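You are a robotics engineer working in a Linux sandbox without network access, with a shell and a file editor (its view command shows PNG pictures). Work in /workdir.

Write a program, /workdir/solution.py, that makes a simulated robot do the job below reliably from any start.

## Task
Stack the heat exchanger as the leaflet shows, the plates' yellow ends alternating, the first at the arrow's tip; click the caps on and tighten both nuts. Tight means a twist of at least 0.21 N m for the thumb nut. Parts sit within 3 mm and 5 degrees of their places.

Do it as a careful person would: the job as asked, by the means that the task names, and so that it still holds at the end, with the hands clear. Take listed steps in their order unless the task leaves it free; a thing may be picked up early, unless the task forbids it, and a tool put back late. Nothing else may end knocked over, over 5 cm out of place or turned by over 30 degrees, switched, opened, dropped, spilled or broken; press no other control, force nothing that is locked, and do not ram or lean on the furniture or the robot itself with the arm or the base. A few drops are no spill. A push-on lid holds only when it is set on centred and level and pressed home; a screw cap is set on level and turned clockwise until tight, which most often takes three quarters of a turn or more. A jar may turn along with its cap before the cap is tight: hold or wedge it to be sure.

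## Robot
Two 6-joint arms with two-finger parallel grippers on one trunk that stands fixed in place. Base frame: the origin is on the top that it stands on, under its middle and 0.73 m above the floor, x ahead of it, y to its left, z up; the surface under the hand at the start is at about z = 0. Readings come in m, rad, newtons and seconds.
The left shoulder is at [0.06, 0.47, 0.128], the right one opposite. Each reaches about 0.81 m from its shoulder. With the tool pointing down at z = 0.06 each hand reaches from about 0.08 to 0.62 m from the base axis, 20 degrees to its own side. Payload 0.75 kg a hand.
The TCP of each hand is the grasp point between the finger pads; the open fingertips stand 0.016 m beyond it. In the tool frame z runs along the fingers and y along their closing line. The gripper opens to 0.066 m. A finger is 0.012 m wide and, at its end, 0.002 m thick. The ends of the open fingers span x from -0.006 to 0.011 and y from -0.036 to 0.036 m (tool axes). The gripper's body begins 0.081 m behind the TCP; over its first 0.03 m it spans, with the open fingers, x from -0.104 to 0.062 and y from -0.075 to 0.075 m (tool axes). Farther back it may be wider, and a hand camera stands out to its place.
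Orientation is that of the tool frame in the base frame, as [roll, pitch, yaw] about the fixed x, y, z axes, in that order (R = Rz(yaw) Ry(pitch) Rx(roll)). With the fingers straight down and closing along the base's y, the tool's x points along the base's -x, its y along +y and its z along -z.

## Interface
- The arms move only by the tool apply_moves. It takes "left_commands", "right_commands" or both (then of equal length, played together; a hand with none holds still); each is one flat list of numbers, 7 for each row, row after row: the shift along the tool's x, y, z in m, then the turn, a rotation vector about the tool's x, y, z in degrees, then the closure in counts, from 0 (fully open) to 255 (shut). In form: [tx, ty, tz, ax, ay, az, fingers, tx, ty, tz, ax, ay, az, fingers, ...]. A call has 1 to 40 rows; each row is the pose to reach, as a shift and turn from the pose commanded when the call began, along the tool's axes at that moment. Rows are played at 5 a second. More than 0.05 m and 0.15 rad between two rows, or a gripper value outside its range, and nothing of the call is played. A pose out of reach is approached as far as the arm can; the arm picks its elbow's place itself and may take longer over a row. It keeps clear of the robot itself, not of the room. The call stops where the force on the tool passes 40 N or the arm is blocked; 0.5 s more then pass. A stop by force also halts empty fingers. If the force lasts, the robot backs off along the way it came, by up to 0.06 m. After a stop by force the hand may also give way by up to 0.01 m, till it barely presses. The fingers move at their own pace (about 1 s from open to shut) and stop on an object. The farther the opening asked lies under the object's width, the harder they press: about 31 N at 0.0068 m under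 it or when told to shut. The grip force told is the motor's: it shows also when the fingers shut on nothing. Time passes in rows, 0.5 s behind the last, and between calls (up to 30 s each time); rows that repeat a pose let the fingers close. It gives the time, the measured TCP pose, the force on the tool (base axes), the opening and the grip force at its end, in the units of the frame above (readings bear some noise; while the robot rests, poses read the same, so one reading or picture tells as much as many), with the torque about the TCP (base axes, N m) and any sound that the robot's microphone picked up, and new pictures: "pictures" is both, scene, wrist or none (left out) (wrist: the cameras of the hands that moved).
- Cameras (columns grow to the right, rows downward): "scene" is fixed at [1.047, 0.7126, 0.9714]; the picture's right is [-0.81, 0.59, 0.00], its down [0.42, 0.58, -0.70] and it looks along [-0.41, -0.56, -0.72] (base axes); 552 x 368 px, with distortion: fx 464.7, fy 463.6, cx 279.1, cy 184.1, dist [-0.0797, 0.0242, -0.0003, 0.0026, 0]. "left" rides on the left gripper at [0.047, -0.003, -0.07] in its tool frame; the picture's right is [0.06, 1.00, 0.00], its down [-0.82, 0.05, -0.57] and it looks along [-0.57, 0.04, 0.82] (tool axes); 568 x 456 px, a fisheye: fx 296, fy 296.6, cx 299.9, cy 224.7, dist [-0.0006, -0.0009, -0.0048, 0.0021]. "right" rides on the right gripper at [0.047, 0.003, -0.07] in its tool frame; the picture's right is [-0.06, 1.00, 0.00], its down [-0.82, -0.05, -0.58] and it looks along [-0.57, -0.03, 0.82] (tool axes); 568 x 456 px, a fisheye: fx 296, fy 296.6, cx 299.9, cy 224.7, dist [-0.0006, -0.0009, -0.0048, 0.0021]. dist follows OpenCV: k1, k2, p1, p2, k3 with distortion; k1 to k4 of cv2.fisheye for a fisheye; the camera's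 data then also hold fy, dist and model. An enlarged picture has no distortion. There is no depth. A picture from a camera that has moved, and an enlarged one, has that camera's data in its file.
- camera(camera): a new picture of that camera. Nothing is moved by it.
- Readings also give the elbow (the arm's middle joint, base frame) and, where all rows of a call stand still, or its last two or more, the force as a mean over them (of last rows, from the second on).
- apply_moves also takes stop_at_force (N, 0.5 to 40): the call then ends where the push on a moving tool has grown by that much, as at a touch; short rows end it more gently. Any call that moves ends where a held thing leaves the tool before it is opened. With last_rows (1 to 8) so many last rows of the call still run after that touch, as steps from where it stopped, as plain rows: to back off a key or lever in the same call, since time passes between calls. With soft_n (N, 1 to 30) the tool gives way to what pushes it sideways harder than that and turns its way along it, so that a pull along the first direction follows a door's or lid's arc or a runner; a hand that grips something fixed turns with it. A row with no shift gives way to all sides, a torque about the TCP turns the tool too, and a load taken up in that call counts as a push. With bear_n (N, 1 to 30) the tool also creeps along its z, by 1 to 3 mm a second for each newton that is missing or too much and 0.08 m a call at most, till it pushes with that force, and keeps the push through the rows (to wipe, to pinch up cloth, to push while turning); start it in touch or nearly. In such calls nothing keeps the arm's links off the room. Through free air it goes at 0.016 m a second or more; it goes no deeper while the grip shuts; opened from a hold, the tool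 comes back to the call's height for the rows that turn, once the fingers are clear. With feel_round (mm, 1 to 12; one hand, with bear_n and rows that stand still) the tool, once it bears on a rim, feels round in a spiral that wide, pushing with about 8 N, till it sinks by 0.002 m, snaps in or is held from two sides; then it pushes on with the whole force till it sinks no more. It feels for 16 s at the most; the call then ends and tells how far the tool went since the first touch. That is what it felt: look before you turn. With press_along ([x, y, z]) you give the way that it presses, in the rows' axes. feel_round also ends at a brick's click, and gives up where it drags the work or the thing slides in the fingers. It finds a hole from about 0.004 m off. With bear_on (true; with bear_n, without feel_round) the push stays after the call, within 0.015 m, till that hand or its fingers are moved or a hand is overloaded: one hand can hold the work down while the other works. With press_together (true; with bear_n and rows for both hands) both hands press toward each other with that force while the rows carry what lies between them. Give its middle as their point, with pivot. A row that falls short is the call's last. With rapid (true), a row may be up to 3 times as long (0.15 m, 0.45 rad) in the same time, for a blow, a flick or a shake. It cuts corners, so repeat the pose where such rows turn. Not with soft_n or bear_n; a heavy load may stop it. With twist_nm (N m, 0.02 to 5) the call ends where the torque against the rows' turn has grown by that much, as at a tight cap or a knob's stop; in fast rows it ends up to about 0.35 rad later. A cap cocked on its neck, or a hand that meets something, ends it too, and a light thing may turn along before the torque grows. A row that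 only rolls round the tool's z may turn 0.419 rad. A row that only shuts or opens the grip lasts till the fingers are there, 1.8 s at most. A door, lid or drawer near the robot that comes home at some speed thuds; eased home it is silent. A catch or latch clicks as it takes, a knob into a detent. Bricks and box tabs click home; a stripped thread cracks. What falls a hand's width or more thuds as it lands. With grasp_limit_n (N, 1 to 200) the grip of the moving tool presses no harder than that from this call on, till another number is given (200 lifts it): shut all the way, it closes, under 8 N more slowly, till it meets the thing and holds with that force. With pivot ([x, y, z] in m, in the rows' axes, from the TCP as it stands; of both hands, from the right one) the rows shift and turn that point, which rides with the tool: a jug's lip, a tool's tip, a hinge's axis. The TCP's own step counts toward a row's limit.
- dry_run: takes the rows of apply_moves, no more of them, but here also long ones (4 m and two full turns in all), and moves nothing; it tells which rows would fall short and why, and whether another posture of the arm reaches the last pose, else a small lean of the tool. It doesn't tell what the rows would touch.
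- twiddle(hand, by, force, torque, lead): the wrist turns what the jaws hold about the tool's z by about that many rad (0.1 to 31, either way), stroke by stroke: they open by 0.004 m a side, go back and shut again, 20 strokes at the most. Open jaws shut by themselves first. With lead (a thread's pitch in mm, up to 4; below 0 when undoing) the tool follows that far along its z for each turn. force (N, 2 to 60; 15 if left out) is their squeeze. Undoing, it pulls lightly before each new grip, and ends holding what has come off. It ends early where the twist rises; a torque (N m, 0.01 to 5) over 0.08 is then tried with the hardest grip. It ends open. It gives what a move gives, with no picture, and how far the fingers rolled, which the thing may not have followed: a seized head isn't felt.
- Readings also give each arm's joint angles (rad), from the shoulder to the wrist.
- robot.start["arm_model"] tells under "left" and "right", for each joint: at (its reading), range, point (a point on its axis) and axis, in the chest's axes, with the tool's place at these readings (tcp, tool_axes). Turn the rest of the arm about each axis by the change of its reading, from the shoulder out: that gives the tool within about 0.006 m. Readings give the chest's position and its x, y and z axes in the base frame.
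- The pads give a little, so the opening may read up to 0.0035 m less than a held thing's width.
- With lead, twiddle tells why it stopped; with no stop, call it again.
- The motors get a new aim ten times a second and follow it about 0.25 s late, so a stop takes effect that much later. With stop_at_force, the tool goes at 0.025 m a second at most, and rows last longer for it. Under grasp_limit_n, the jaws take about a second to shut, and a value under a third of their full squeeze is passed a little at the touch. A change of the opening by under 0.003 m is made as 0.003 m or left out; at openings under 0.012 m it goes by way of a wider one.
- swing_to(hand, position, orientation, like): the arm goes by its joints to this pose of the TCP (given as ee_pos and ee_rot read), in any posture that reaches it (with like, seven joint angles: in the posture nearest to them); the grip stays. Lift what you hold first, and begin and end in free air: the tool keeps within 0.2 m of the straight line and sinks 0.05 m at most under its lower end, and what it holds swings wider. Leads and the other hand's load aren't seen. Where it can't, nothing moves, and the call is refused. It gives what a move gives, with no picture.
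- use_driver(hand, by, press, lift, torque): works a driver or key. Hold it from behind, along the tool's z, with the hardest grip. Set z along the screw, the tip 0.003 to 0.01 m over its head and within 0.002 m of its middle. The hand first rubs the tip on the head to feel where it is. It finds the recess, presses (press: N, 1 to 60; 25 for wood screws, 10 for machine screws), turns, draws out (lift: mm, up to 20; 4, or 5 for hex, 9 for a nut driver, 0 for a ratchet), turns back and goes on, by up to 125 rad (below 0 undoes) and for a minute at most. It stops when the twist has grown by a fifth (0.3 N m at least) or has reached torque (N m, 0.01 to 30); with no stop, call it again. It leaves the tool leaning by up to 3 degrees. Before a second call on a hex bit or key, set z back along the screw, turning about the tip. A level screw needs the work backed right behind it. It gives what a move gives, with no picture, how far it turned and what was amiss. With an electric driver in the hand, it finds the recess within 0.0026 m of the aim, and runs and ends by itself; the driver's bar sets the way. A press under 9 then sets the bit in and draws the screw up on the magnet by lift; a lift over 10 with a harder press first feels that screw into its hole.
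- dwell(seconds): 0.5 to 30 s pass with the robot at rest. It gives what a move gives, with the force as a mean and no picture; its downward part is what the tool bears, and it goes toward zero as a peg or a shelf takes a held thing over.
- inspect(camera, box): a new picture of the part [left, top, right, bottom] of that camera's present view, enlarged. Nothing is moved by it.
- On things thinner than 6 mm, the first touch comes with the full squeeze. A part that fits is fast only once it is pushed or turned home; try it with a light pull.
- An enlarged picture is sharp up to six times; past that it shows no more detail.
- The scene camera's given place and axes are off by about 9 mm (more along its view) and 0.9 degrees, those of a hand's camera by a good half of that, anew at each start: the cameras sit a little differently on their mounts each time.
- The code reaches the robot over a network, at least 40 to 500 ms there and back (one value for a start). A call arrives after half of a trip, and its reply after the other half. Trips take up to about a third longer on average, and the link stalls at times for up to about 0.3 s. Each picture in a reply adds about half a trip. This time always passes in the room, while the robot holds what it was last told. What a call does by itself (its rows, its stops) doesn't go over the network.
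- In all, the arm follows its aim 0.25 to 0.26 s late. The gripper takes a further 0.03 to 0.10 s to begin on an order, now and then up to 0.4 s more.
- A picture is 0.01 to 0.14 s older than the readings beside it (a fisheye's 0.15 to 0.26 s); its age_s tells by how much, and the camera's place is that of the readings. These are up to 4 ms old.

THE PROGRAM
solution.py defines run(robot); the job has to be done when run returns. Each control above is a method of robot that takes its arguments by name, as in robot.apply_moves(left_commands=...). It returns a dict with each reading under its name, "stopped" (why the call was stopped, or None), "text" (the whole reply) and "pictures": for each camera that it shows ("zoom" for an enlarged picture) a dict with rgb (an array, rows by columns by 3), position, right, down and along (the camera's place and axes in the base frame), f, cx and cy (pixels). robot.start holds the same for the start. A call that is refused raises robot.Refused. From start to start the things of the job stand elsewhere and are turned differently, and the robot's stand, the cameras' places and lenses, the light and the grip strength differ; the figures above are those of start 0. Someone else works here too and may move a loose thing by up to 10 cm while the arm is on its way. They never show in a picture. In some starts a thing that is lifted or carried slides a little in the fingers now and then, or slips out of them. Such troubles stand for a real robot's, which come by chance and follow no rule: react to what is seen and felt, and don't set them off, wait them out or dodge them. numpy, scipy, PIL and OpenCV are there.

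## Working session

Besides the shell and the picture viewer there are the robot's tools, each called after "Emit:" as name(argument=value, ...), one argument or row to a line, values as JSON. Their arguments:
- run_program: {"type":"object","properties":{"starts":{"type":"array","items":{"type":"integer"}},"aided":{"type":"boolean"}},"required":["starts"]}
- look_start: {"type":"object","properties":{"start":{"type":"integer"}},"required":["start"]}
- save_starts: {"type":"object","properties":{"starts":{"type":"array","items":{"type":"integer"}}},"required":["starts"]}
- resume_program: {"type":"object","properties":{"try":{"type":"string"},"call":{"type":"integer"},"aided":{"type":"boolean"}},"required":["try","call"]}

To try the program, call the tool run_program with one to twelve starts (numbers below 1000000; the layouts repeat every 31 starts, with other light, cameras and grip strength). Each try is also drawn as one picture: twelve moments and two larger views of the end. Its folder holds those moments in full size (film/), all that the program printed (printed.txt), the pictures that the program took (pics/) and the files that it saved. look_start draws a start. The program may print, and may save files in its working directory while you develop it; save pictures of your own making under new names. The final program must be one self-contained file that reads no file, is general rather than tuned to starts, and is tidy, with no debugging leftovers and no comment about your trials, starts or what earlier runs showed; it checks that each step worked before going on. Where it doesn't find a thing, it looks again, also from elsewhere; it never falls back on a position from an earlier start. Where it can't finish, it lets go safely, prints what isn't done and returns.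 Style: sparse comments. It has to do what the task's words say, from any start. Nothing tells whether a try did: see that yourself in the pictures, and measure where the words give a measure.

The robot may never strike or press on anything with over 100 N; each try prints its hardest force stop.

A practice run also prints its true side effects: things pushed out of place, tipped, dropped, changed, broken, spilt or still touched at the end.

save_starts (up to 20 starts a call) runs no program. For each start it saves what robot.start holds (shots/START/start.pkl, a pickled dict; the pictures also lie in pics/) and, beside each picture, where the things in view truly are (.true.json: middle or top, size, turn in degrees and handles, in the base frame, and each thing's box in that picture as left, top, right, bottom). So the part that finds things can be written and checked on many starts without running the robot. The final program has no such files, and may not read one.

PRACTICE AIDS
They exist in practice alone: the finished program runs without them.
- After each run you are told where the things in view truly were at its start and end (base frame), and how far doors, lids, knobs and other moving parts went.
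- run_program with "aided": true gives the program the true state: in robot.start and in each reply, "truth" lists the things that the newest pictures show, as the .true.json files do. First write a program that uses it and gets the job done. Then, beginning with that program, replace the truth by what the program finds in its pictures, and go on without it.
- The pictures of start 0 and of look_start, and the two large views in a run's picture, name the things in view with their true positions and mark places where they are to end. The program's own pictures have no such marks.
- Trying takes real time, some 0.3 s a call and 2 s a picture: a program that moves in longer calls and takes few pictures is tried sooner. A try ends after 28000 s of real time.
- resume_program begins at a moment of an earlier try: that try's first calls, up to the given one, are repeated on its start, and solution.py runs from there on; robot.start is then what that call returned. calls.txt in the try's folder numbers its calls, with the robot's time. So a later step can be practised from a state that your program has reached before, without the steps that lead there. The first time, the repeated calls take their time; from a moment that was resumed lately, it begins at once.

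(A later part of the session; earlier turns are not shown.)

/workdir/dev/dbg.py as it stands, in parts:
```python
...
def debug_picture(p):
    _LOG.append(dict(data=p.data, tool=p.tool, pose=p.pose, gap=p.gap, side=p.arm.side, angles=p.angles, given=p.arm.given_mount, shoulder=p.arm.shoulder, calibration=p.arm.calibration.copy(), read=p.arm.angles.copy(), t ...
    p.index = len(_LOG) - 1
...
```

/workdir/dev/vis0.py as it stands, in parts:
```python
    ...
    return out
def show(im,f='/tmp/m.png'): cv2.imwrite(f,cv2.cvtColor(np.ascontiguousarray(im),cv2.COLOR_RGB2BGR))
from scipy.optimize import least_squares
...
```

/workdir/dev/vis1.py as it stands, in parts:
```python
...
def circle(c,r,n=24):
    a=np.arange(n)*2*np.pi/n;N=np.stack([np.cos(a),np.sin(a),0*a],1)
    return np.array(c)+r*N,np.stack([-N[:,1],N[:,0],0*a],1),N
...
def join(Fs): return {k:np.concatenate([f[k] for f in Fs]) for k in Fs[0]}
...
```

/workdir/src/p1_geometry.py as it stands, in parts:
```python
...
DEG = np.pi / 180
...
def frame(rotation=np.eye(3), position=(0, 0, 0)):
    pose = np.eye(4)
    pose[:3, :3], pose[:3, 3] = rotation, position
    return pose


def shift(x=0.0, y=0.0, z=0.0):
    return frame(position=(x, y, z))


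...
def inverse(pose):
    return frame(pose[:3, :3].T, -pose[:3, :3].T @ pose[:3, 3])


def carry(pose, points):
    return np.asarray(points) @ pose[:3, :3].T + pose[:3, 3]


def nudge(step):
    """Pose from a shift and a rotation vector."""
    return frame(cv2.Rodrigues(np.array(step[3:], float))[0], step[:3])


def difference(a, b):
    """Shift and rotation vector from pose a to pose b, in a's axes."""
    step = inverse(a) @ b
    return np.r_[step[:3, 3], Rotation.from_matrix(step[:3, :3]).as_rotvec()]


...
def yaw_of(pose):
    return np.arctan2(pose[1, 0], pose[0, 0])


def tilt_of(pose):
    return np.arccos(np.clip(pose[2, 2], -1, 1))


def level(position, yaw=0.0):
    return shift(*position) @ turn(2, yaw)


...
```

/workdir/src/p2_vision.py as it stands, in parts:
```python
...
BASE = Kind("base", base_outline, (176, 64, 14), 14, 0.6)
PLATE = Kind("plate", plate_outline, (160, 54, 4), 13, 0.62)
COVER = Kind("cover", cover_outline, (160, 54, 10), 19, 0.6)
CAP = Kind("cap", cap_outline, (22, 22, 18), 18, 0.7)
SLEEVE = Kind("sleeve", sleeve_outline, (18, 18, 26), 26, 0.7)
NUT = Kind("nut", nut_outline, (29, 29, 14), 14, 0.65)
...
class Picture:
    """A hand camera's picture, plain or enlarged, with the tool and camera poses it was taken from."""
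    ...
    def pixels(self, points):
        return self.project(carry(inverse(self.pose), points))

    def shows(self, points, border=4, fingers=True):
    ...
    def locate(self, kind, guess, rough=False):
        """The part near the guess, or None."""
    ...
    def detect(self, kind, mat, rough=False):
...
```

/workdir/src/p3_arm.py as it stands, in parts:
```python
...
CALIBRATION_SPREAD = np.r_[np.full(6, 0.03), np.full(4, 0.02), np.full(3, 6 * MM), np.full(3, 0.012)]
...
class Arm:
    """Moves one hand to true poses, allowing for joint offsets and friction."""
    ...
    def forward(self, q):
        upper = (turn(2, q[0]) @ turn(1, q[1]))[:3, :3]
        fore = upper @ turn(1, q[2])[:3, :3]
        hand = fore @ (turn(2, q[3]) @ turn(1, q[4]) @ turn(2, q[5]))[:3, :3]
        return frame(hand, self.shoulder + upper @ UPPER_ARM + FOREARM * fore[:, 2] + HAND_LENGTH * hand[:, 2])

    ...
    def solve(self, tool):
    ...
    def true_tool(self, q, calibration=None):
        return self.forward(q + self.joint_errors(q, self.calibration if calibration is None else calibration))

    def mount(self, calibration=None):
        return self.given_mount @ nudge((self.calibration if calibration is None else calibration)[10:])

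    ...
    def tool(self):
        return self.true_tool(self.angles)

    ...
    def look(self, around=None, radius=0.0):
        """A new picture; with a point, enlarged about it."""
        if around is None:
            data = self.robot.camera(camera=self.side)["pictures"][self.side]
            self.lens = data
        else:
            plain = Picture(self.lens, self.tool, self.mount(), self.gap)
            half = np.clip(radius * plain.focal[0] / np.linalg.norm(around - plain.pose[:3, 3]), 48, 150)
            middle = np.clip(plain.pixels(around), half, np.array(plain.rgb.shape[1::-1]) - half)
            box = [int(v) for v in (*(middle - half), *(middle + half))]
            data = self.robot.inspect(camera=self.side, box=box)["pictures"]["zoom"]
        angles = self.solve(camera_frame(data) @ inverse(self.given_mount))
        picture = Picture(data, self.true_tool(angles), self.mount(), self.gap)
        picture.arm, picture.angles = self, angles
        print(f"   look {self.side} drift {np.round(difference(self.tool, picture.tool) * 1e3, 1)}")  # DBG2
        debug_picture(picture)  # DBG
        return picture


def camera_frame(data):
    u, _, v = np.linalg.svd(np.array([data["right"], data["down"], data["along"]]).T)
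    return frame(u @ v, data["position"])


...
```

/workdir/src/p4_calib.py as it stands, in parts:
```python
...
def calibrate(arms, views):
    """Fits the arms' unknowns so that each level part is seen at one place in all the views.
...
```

```bash
cd /workdir; cat > dev/load.py <<'E'
import sys,pickle,time,glob
import numpy as np
_src=''.join(open(f).read() for f in sorted(glob.glob('/workdir/src/p*.py')))
exec('\n'.join(l for l in _src.split('\n') if '# DBG2' not in l))
np.set_printoptions(precision=2,suppress=True,linewidth=220)
def fake_arm(e):
    a=Arm.__new__(Arm);a.side=e['side'];a.sign=1 if a.side=='left' else -1;a.shoulder=e['shoulder'];a.given_mount=e['given'];a.calibration=np.zeros(len(CALIBRATION_SPREAD));return a
E
cat > dev/a7.py <<'E'
exec(open('/workdir/dev/load.py').read())
for st in (0,6,16,21):
    L=pickle.load(open(f'/workdir/runs/011_start{st}/log.pkl','rb'))
    for side in ('left','right'):
        E=[e for e in L if e['side']==side and e['data'].get('model')=='fisheye']
        a=fake_arm(E[0])
        T=[a.forward(e['read']) for e in E];C=[camera_frame(e['data']) for e in E]
        def res(x,mode):
            M=a.given_mount@nudge(x[:6]);out=[]
            for t,c,e in zip(T,C,E):
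                if mode==0: t2=t
                elif mode==1: t2=shift(*x[6:9])@t
                elif mode==2: t2=frame(nudge(np.r_[0,0,0,x[9:12]])[:3,:3]@t[:3,:3],t[:3,3]+x[6:9])
                elif mode==3: t2=a.forward(e['read']+x[6:12])
                elif mode==4:
                    r=Rotation.from_matrix(t[:3,:3]).as_euler('xyz')+x[9:12]
                    t2=frame(Rotation.from_euler('xyz',r).as_matrix(),t[:3,3]+x[6:9])
                out.append(difference(t2@M,c)*[1,1,1,.1,.1,.1])
            return np.ravel(out)
        for mode in range(5):
            r=least_squares(res,np.zeros(12),args=(mode,),x_scale=1e-3)
            print(st,side,mode,'rms',np.sqrt((r.fun.reshape(-1,6)**2).mean(0))*1e3*[1,1,1,10,10,10],'x',r.x[6:]*1e3, (a.given_mount@nudge(r.x[:6]))[:3,3]*1e3)
E
python3 dev/a7.py
```

```text
0 left 0 rms [0.63 0.51 0.4  1.09 1.08 0.79] x [0. 0. 0. 0. 0. 0.] [ 47.13  -2.72 -70.17]
0 left 1 rms [0.13 0.18 0.13 1.09 1.08 0.79] x [0.39 0.82 0.08 0.   0.   0.  ] [ 47.27  -2.85 -69.96]
0 left 2 rms [0.13 0.18 0.15 0.64 0.61 0.63] x [ 0.3   0.79  0.08 -0.4   1.15  0.01] [ 47.27  -2.84 -69.96]
0 left 3 rms [0.22 0.17 0.17 0.7  0.99 0.86] x [ 2.05  0.1  -0.68 -0.68  1.57  0.77] [ 47.23  -2.74 -69.89]
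0 left 4 rms [0.12 0.18 0.14 1.13 0.78 0.69] x [ 0.36  0.81  0.06  3.92 -4.25 -1.81] [ 47.56  -3.18 -69.77]
0 right 0 rms [0.68 0.48 0.34 1.02 0.74 0.64] x [0. 0. 0. 0. 0. 0.] [ 47.47   2.69 -70.44]
0 right 1 rms [0.13 0.16 0.22 1.02 0.74 0.64] x [-0.86 -0.32  0.45  0.    0.    0.  ] [ 47.24   2.85 -69.94]
0 right 2 rms [0.13 0.16 0.22 0.57 0.52 0.45] x [-0.94 -0.34  0.43 -0.19  1.25 -1.28] [ 47.25   2.8  -69.93]
0 right 3 rms [0.22 0.18 0.28 0.76 0.74 0.38] x [ 0.32 -2.4   2.9  -0.05  0.97 -2.54] [ 47.26   2.96 -70.16]
0 right 4 rms [0.13 0.16 0.22 1.03 0.71 0.63] x [-0.87 -0.32  0.44  3.78 -0.75  0.32] [ 47.29   2.6  -69.92]
6 left 0 rms [0.5  0.33 0.26 1.28 1.36 0.94] x [0. 0. 0. 0. 0. 0.] [ 46.5   -2.87 -69.22]
6 left 1 rms [0.09 0.15 0.13 1.28 1.36 0.94] x [0.54 0.33 0.01 0.   0.   0.  ] [ 46.65  -2.88 -69.18]
6 left 2 rms [0.09 0.15 0.15 0.62 0.59 0.73] x [ 0.44  0.27 -0.   -0.77  1.63  0.91] [ 46.65  -2.83 -69.17]
6 left 3 rms [0.14 0.17 0.13 0.71 0.79 0.91] x [ 1.4   1.49 -2.18 -1.21  1.59  2.9 ] [ 46.63  -2.9  -69.2 ]
6 left 4 rms [0.09 0.14 0.13 1.31 1.23 0.85] x [ 0.52  0.32  0.01  1.12  0.59 -1.76] [ 46.6   -3.01 -69.2 ]
6 right 0 rms [0.54 0.31 0.27 1.76 1.53 0.82] x [0. 0. 0. 0. 0. 0.] [ 47.49   2.81 -70.32]
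6 right 1 rms [0.14 0.13 0.18 1.76 1.53 0.82] x [-0.65  0.06  0.59  0.    0.    0.  ] [ 47.24   2.86 -69.75]
6 right 2 rms [0.14 0.13 0.18 0.46 0.4  0.64] x [-0.81 -0.01  0.56 -0.91  2.19 -0.06] [ 47.24   2.85 -69.75]
6 right 3 rms [0.15 0.15 0.21 0.69 0.58 0.82] x [ 0.79 -1.05  0.51  0.09  2.49  3.86] [ 47.29   2.71 -70.02]
6 right 4 rms [0.14 0.14 0.18 1.76 1.22 0.86] x [-0.68  0.08  0.56  7.67 -4.03  2.42] [ 47.51   2.41 -69.61]
16 left 0 rms [0.57 0.59 0.3  0.81 0.49 0.7 ] x [0. 0. 0. 0. 0. 0.] [ 47.17  -2.99 -69.89]
16 left 1 rms [0.15 0.17 0.14 0.81 0.49 0.7 ] x [ 0.49 -0.74 -0.11  0.    0.    0.  ] [ 47.23  -2.78 -70.15]
16 left 2 rms [0.15 0.16 0.14 0.81 0.44 0.66] x [ 0.47 -0.75 -0.12  0.02  0.04 -1.4 ] [ 47.23  -2.82 -70.15]
16 left 3 rms [0.21 0.19 0.16 0.94 0.52 0.81] x [-0.76  2.53 -3.47 -0.52  0.56 -3.36] [ 47.25  -2.68 -70.15]
16 left 4 rms [0.15 0.16 0.14 0.8  0.45 0.67] x [ 0.47 -0.75 -0.12 -3.55 -1.17 -1.46] [ 47.31  -2.58 -70.11]
16 right 0 rms [0.62 0.79 0.43 0.53 0.58 0.84] x [0. 0. 0. 0. 0. 0.] [ 47.35   2.99 -70.24]
16 right 1 rms [0.11 0.22 0.19 0.53 0.58 0.84] x [0.15 0.99 0.49 0.   0.   0.  ] [ 47.23   2.76 -69.96]
16 right 2 rms [0.11 0.22 0.19 0.45 0.55 0.8 ] x [ 0.14  0.97  0.48 -0.3   0.28 -0.75] [ 47.23   2.74 -69.96]
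16 right 3 rms [0.3  0.27 0.25 0.89 0.87 0.93] x [ 1.63  1.49 -3.34  0.01  1.2   2.14] [ 47.27   2.79 -70.13]
16 right 4 rms [0.11 0.22 0.19 0.52 0.54 0.83] x [ 0.16  0.99  0.49  6.51  0.33 -0.56] [ 47.21   2.29 -69.99]
21 left 0 rms [0.42 0.33 0.27 1.13 0.77 0.78] x [0. 0. 0. 0. 0. 0.] [ 47.21  -2.75 -70.15]
21 left 1 rms [0.14 0.19 0.16 1.13 0.77 0.78] x [ 0.37  0.38 -0.1   0.    0.    0.  ] [ 47.34  -2.8  -70.19]
21 left 2 rms [0.13 0.18 0.16 0.55 0.58 0.61] x [ 0.29  0.43 -0.11  0.74  0.83 -1.43] [ 47.33  -2.84 -70.19]
21 left 3 rms [0.15 0.19 0.16 0.73 0.64 0.67] x [ 1.19  0.71 -1.37 -0.25  1.71  1.62] [ 47.29  -2.81 -70.01]
21 left 4 rms [0.13 0.19 0.16 1.14 0.67 0.67] x [ 0.34  0.37 -0.08  1.48  3.13 -2.09] [ 47.11  -2.97 -70.32]
21 right 0 rms [0.48 0.29 0.19 0.91 0.88 0.81] x [0. 0. 0. 0. 0. 0.] [ 47.45   2.83 -70.33]
21 right 1 rms [0.17 0.14 0.11 0.91 0.88 0.81] x [-0.57 -0.01  0.17  0.    0.    0.  ] [ 47.3    2.89 -70.15]
21 right 2 rms [0.15 0.14 0.11 0.6  0.62 0.62] x [-0.64  0.02  0.17  0.56  1.31 -1.58] [ 47.31   2.83 -70.14]
21 right 3 rms [0.19 0.15 0.14 0.77 0.61 0.61] x [ 0.48 -1.19  1.62  0.52  0.5   5.21] [ 47.33   2.64 -70.25]
21 right 4 rms [0.17 0.14 0.11 0.9  0.79 0.78] x [-0.57 -0.01  0.17  1.3  -0.44  0.51] [ 47.33   2.81 -70.14]
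```

```bash
cd /workdir; python3 - <<'E'
s=open('src/p3_arm.py').read()
old=s[s.index("        angles = self.solve(camera_frame(data) @ inverse(self.given_mount))"):s.index("        debug_picture(picture)")]
new='''        picture = Picture(data, self.tool, self.mount(), self.gap)
        picture.arm, picture.angles = self, self.angles
'''
s=s.replace(old,new)
open('src/p3_arm.py','w').write(s)
E
cat >> dev/load.py <<'E'
def load_pictures(path, calibrated=False):
    L=pickle.load(open(path,'rb'));arms={};P=[]
    for e in L:
        a=arms.setdefault(e['side'],None) or fake_arm(e);arms[e['side']]=a
        if calibrated: a.calibration=e['calibration']
        p=Picture(e['data'],a.true_tool(e['read']),a.mount(),e['gap']);p.arm,p.angles=a,e['read'];p.e=e;P.append(p)
    return arms,P
def repose(p):
    p.tool=p.arm.true_tool(p.angles);p.pose=p.tool@p.arm.mount()
def show(p):
    return '[%s y%.1f t%.1f]'%(' '.join('%.1f'%v for v in p[:3,3]*1e3),yaw_of(p)/DEG,tilt_of(p)/DEG)
def overlay(p,items,scale=2,dots=True):
    im=cv2.resize(p.rgb,None,fx=scale,fy=scale,interpolation=cv2.INTER_CUBIC)
    for shape,pose in items:
        o=shape(carry(inverse(pose),p.pose[:3,3]),False);w=carry(pose,o[:,:3]);seen=p.shows(w,fingers=shape is not finger_outline)
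        for q,s in zip(p.pixels(w),seen):
            if np.isfinite(q).all() and np.abs(q).max()<5000: cv2.circle(im,(int(round((q[0]+.5)*scale-.5)),int(round((q[1]+.5)*scale-.5))),1 if scale>2 else 0,(0,255,0) if s else (255,0,255),-1)
    return im
def save(im,name='/tmp/m.png'): cv2.imwrite(name,im[...,::-1])
E
cat > dev/t2.py <<'E'
exec(open('/workdir/dev/load.py').read())
st=sys.argv[1]
arms,P=load_pictures(f'/workdir/runs/011_start{st}/log.pkl')
P=[p for p in P if p.fisheye]
t=time.time();views=[]
for p in P:
    for k in (PLATE,BASE,COVER):
        for s in p.detect(k,.012,True): views.append((p,k,inverse(p.pose)@s.pose))
print('detect',time.time()-t,len(views));t=time.time()
mat=calibrate(list(arms.values()),views);print('cal',time.time()-t)
for i,p in enumerate(P):
    repose(p)
    print(i,p.arm.side,' | '.join('%s%s s%.2f v%.2f'%(k.name[:2],show(s.pose),s.score,s.share) for k in (PLATE,BASE,COVER,CAP,SLEEVE,NUT) for s in p.detect(k,mat)))
pickle.dump({s:a.calibration for s,a in arms.items()},open(f'/tmp/cal{st}.pkl','wb'))
E
python3 dev/t2.py 0
```

```text
detect 24.36875820159912 74
   fingers [-3.5 -2.8  4.9 -0.7  9.6  0.8] 0.91
   fingers [ 4.9 -0.  -3.3  3.2 10.6  0. ] 0.91
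   calibration left [  9.3   2.2  -7.5 -39.4 -38.5  33.6   3.4  -7.4  -3.5   3.5   4.   -0.2  -4.8  -3.8  -8.   -1.9]
   calibration right [ -4.6  -0.1  -1.7 -10.7 -20.6   6.2  -3.2   0.2  -3.4   3.2  -0.1   2.4   6.8   2.9   6.7   1.8]
   74 views, 11 landmarks, misfit 0.20 0.93 mat 0.0112
cal 5.977623462677002
0 left pl[424.9 436.9 24.4 y179.6 t0.5] s0.98 v1.00 | pl[423.7 270.5 23.9 y-0.6 t0.6] s0.68 v0.99 | pl[424.3 353.9 24.5 y179.6 t0.6] s0.92 v0.85 | ca[620.9 376.3 28.7 y0.0 t0.1] s1.00 v1.00 | ca[559.7 266.0 28.7 y0.0 t0.0] s0.92 v1.00 | ca[560.3 321.7 29.2 y-0.0 t0.0] s1.00 v0.47
1 left pl[424.4 270.4 24.3 y-0.3 t0.5] s0.99 v1.00 | pl[423.9 187.3 24.4 y179.7 t0.3] s0.85 v0.87 | ca[560.2 266.5 28.6 y0.0 t0.2] s0.95 v1.00 | ca[560.5 321.8 28.6 y0.0 t0.2] s0.97 v1.00 | ca[621.1 321.5 28.7 y0.0 t0.1] s0.98 v1.00 | ca[620.8 377.0 29.2 y0.0 t0.1] s1.00 v0.47
2 left ba[422.6 26.2 23.7 y-90.4 t0.2] s0.91 v1.00 | co[588.8 126.4 29.6 y89.6 t0.2] s1.00 v0.92
3 left pl[587.7 -74.0 23.6 y-90.4 t0.2] s0.77 v1.00 | ba[422.8 25.8 23.6 y-90.5 t1.0] s0.92 v0.63 | sl[561.3 -213.8 36.6 y-0.0 t0.0] s0.73 v1.00
4 left pl[423.7 187.4 24.5 y179.7 t0.1] s0.71 v1.00 | pl[422.2 -133.1 23.1 y-0.3 t1.0] s0.79 v1.00 | ba[423.0 27.1 23.7 y-90.3 t0.6] s0.89 v1.00 | sl[561.4 -213.2 37.2 y-0.0 t0.1] s1.00 v0.65
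5 left pl[424.2 270.1 24.6 y-0.1 t0.1] s0.66 v1.00 | pl[587.6 -74.2 23.7 y-90.3 t0.3] s0.82 v1.00 | pl[423.8 186.9 24.4 y179.6 t0.3] s0.78 v1.00 | pl[422.0 -133.5 23.3 y-0.4 t0.7] s0.79 v0.62 | ba[423.0 26.6 23.8 y-90.3 t0.6] s0.90 v1.00 | ca[560.2 267.5 28.9 y-0.0 t0.0] s1.00 v1.00
6 left pl[423.6 187.1 24.2 y179.7 t0.4] s0.94 v1.00 | pl[424.0 270.4 24.1 y-0.4 t1.0] s0.93 v1.00 | pl[424.7 437.0 24.0 y179.6 t0.4] s0.80 v0.87 | ba[423.2 25.6 24.1 y-90.3 t0.0] s0.94 v0.84 | ca[560.7 322.2 28.8 y0.0 t0.0] s1.00 v1.00 | ca[560.4 266.7 28.7 y0.0 t0.0] s1.00 v1.00 | ca[621.5 321.9 28.8 y0.0 t0.0] s1.00 v1.00
7 left pl[423.9 270.5 24.5 y-0.2 t0.5] s0.99 v1.00 | pl[424.2 353.7 24.7 y179.8 t0.4] s0.98 v0.68 | pl[424.5 436.9 24.6 y179.9 t0.1] s0.96 v0.48 | ca[560.5 266.6 28.5 y0.0 t0.1] s1.00 v1.00 | ca[560.8 322.3 28.6 y-0.0 t0.1] s0.98 v1.00 | ca[621.8 322.1 28.6 y-0.0 t0.0] s1.00 v1.00 | ca[622.0 377.8 28.7 y-0.0 t0.0] s1.00 v1.00
8 left pl[423.6 187.4 24.1 y179.7 t0.7] s0.99 v1.00 | pl[425.0 436.7 25.2 y179.6 t0.2] s0.79 v1.00 | pl[424.0 270.5 24.3 y-0.3 t1.1] s0.99 v0.96 | pl[424.5 353.6 24.8 y179.8 t0.1] s0.90 v1.00 | ca[559.7 267.2 29.1 y-0.0 t0.1] s1.00 v0.50
9 left pl[423.9 270.6 23.9 y-0.3 t0.2] s1.00 v0.99 | pl[423.5 187.5 24.2 y179.6 t0.0] s0.95 v0.59 | co[588.4 126.4 30.2 y89.5 t0.2] s1.00 v1.00 | ca[560.2 321.8 29.0 y0.0 t0.0] s0.95 v0.65 | ca[621.3 377.5 28.5 y-0.0 t0.1] s1.00 v1.00 | ca[559.8 267.2 29.0 y-0.0 t0.1] s0.98 v0.64
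10 left pl[423.7 270.6 24.0 y-0.3 t0.6] s1.00 v0.98 | pl[424.1 353.9 24.1 y180.0 t0.6] s0.63 v0.62 | co[589.0 126.0 29.1 y89.4 t0.3] s1.00 v0.99 | ca[560.1 266.5 28.7 y-0.0 t0.0] s1.00 v0.83 | ca[560.6 322.2 28.5 y-0.0 t0.0] s0.97 v1.00 | ca[621.3 321.8 28.6 y-0.0 t0.0] s0.98 v1.00 | ca[621.8 377.4 28.6 y-0.0 t0.1] s0.98 v1.00
11 left pl[423.9 270.7 24.4 y-0.3 t0.4] s1.00 v1.00 | pl[424.2 353.8 24.7 y179.8 t0.3] s0.92 v0.60 | ca[561.7 322.4 28.5 y-0.0 t0.0] s1.00 v1.00 | ca[561.4 266.5 28.5 y0.0 t0.0] s1.00 v1.00 | ca[623.1 322.2 28.6 y-0.0 t0.0] s1.00 v1.00 | ca[623.3 378.1 28.7 y-0.0 t0.1] s1.00 v1.00
12 left pl[423.9 187.5 24.4 y179.7 t0.4] s1.00 v0.91 | pl[424.2 270.5 24.9 y-0.3 t0.2] s0.92 v0.66 | ba[423.3 26.0 23.8 y89.8 t0.3] s0.79 v0.47 | ca[560.8 323.3 28.9 y-0.0 t0.0] s0.98 v0.68
13 left pl[423.5 270.2 23.8 y-0.3 t0.4] s0.93 v0.73 | ca[559.5 322.4 28.3 y0.0 t0.2] s0.92 v1.00 | ca[559.1 266.6 28.3 y-0.0 t0.3] s1.00 v1.00 | ca[620.5 377.8 28.7 y-0.0 t0.0] s0.95 v1.00 | ca[620.0 321.8 29.4 y0.0 t0.1] s0.95 v0.56
14 left ca[559.1 322.3 28.1 y0.0 t0.3] s0.92 v1.00 | ca[558.8 266.3 28.1 y-0.0 t0.4] s0.94 v1.00 | ca[619.8 321.9 29.0 y0.0 t0.2] s1.00 v0.68
15 left ba[423.5 27.3 25.9 y-90.5 t2.0] s0.91 v0.60 | co[588.3 126.5 30.2 y89.6 t0.4] s0.87 v0.98 | ca[559.2 267.9 28.2 y0.0 t0.1] s1.00 v1.00 | ca[619.9 323.0 29.2 y0.0 t0.1] s1.00 v0.48
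16 left ca[560.2 266.8 28.0 y0.0 t0.1] s0.97 v1.00 | ca[620.7 322.4 28.7 y-0.0 t0.0] s1.00 v0.77
17 right pl[420.7 -299.5 24.8 y179.6 t0.4] s0.83 v0.96 | pl[420.1 -382.4 24.5 y-0.4 t0.7] s0.99 v0.86
18 right pl[420.7 -299.6 23.8 y179.7 t0.7] s1.00 v1.00 | pl[421.7 -133.4 24.2 y-0.3 t0.0] s0.74 v1.00 | sl[561.1 -269.4 36.9 y-0.0 t0.2] s1.00 v1.00 | nu[622.8 -329.7 25.0 y-0.0 t0.1] s0.71 v1.00 | nu[560.7 -329.4 25.1 y0.0 t0.1] s0.77 v1.00
19 right pl[421.9 -133.6 24.2 y-0.3 t0.7] s0.99 v1.00 | ba[423.0 27.0 24.5 y-90.4 t0.4] s0.89 v1.00
20 right ba[423.1 27.0 24.3 y-90.6 t0.4] s0.93 v0.99
21 right pl[421.7 -133.4 24.5 y-0.5 t0.4] s0.80 v1.00 | pl[421.1 -216.6 24.7 y-0.6 t0.3] s0.64 v1.00 | ba[422.9 26.8 24.1 y-90.4 t0.3] s0.90 v1.00 | co[589.1 126.0 29.1 y89.7 t0.2] s0.94 v0.80 | sl[561.2 -270.6 37.2 y0.0 t0.1] s1.00 v0.81 | sl[561.7 -215.3 37.0 y0.0 t0.1] s1.00 v1.00
22 right pl[421.7 -132.8 24.7 y-0.4 t0.6] s0.92 v1.00 | pl[421.2 -216.0 24.8 y-0.6 t0.6] s0.67 v1.00 | ba[422.8 27.3 24.0 y-90.4 t0.5] s0.92 v0.80 | sl[561.5 -269.8 37.1 y0.0 t0.1] s1.00 v1.00 | sl[562.0 -214.2 37.3 y0.0 t0.0] s1.00 v0.50
23 right pl[420.7 -299.3 23.9 y179.5 t0.4] s0.98 v1.00 | pl[421.2 -216.1 23.9 y-0.5 t0.4] s0.97 v1.00 | sl[561.4 -269.5 36.8 y-0.0 t0.2] s1.00 v1.00 | sl[561.7 -214.3 36.8 y0.0 t0.2] s1.00 v1.00 | nu[561.0 -329.8 24.9 y0.0 t0.0] s0.69 v1.00
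24 right pl[420.6 -299.4 24.1 y179.6 t0.3] s0.99 v1.00 | pl[420.0 -382.5 24.1 y-0.3 t0.5] s0.99 v0.61 | pl[421.1 -216.3 24.2 y-0.4 t0.3] s0.99 v0.53 | sl[561.9 -269.1 36.6 y-0.0 t0.2] s1.00 v1.00 | sl[562.1 -213.6 36.8 y0.0 t0.2] s1.00 v1.00 | nu[624.1 -330.0 25.0 y0.0 t0.0] s0.73 v1.00
25 right pl[420.6 -299.3 24.2 y179.6 t0.7] s0.99 v1.00 | pl[421.2 -216.2 24.0 y-0.4 t0.8] s0.99 v1.00 | pl[420.0 -382.3 24.4 y-0.5 t0.7] s0.82 v1.00 | sl[561.1 -269.4 37.0 y0.0 t0.2] s1.00 v0.65 | sl[561.6 -214.1 36.8 y-0.0 t0.2] s1.00 v1.00
26 right pl[421.0 -216.4 24.0 y-0.5 t0.3] s0.86 v0.71 | pl[420.5 -299.5 23.8 y179.5 t0.5] s0.99 v0.84 | pl[588.3 -73.8 23.6 y-90.3 t0.3] s0.63 v1.00 | sl[561.6 -269.6 36.2 y-0.0 t0.2] s1.00 v1.00 | sl[562.0 -214.3 36.4 y-0.0 t0.1] s1.00 v1.00
27 right pl[420.7 -299.3 24.1 y179.6 t0.3] s0.99 v1.00 | sl[562.0 -213.9 36.4 y0.0 t0.2] s1.00 v1.00
28 right pl[420.3 -299.3 24.2 y179.5 t0.1] s0.99 v1.00 | pl[419.7 -382.3 24.3 y-0.5 t0.2] s0.92 v0.49 | pl[420.9 -216.1 24.1 y-0.5 t0.2] s1.00 v0.45 | sl[562.3 -269.1 36.3 y0.0 t0.1] s1.00 v1.00 | sl[562.3 -213.7 36.6 y0.0 t0.0] s1.00 v1.00 | nu[560.4 -329.6 25.3 y0.0 t0.1] s0.72 v1.00 | nu[623.9 -330.4 24.7 y0.0 t0.0] s0.72 v1.00
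29 right pl[421.3 -216.3 24.2 y-0.5 t0.1] s1.00 v1.00
30 right pl[421.1 -216.4 24.1 y-0.4 t0.2] s0.97 v0.66 | sl[561.0 -269.4 37.3 y0.0 t0.0] s1.00 v1.00
31 right pl[420.7 -299.5 25.0 y179.6 t0.3] s0.98 v0.62 | sl[561.1 -269.4 37.3 y-0.0 t0.2] s0.97 v1.00 | sl[561.5 -214.0 36.9 y0.0 t0.2] s1.00 v1.00 | nu[560.7 -329.7 25.8 y-0.0 t0.3] s0.68 v1.00 | nu[622.9 -330.1 25.4 y0.0 t0.2] s0.78 v0.81
32 right pl[587.5 -74.6 24.6 y-90.5 t0.8] s0.71 v0.83 | pl[422.0 -133.4 24.7 y-0.4 t0.4] s0.95 v0.50 | sl[561.4 -214.8 37.0 y0.0 t0.1] s1.00 v1.00 | sl[561.0 -270.3 37.3 y-0.0 t0.1] s0.91 v1.00
33 right sl[561.5 -269.7 36.3 y0.0 t0.2] s1.00 v1.00 | nu[623.0 -330.6 25.1 y0.0 t0.2] s0.66 v1.00
```

```bash
cd /workdir; cat > dev/t3.py <<'E'
exec(open('/workdir/dev/load.py').read())
arms,P=load_pictures('/workdir/runs/011_start0/log.pkl')
cal=pickle.load(open('/tmp/cal0.pkl','rb'))
for s,a in arms.items(): a.calibration=cal[s]
for p in P: repose(p)
F=[p for p in P if p.fisheye];Zs=[p for p in P if not p.fisheye]
ims=[]
p=F[5];ims.append(p.rgb)
p=F[22];ims.append(p.rgb)
ims.append(F[7].rgb)
p=Zs[-1];print(p.rgb.shape)
s=p.locate(NUT,level((.561,-.3297,.025)));print(s and (show(s.pose),s.score))
im=overlay(p,[(nut_outline,s.pose if s else level((.561,-.3297,.025)))],1);ims.append(cv2.resize(im,(456,456)))
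ims[-1]=np.pad(ims[-1],((0,0),(0,112),(0,0)))
save(np.vstack([np.hstack(ims[:2]),np.hstack(ims[2:])]))
E
python3 dev/t3.py
```

```text
(568, 568, 3)
None
```

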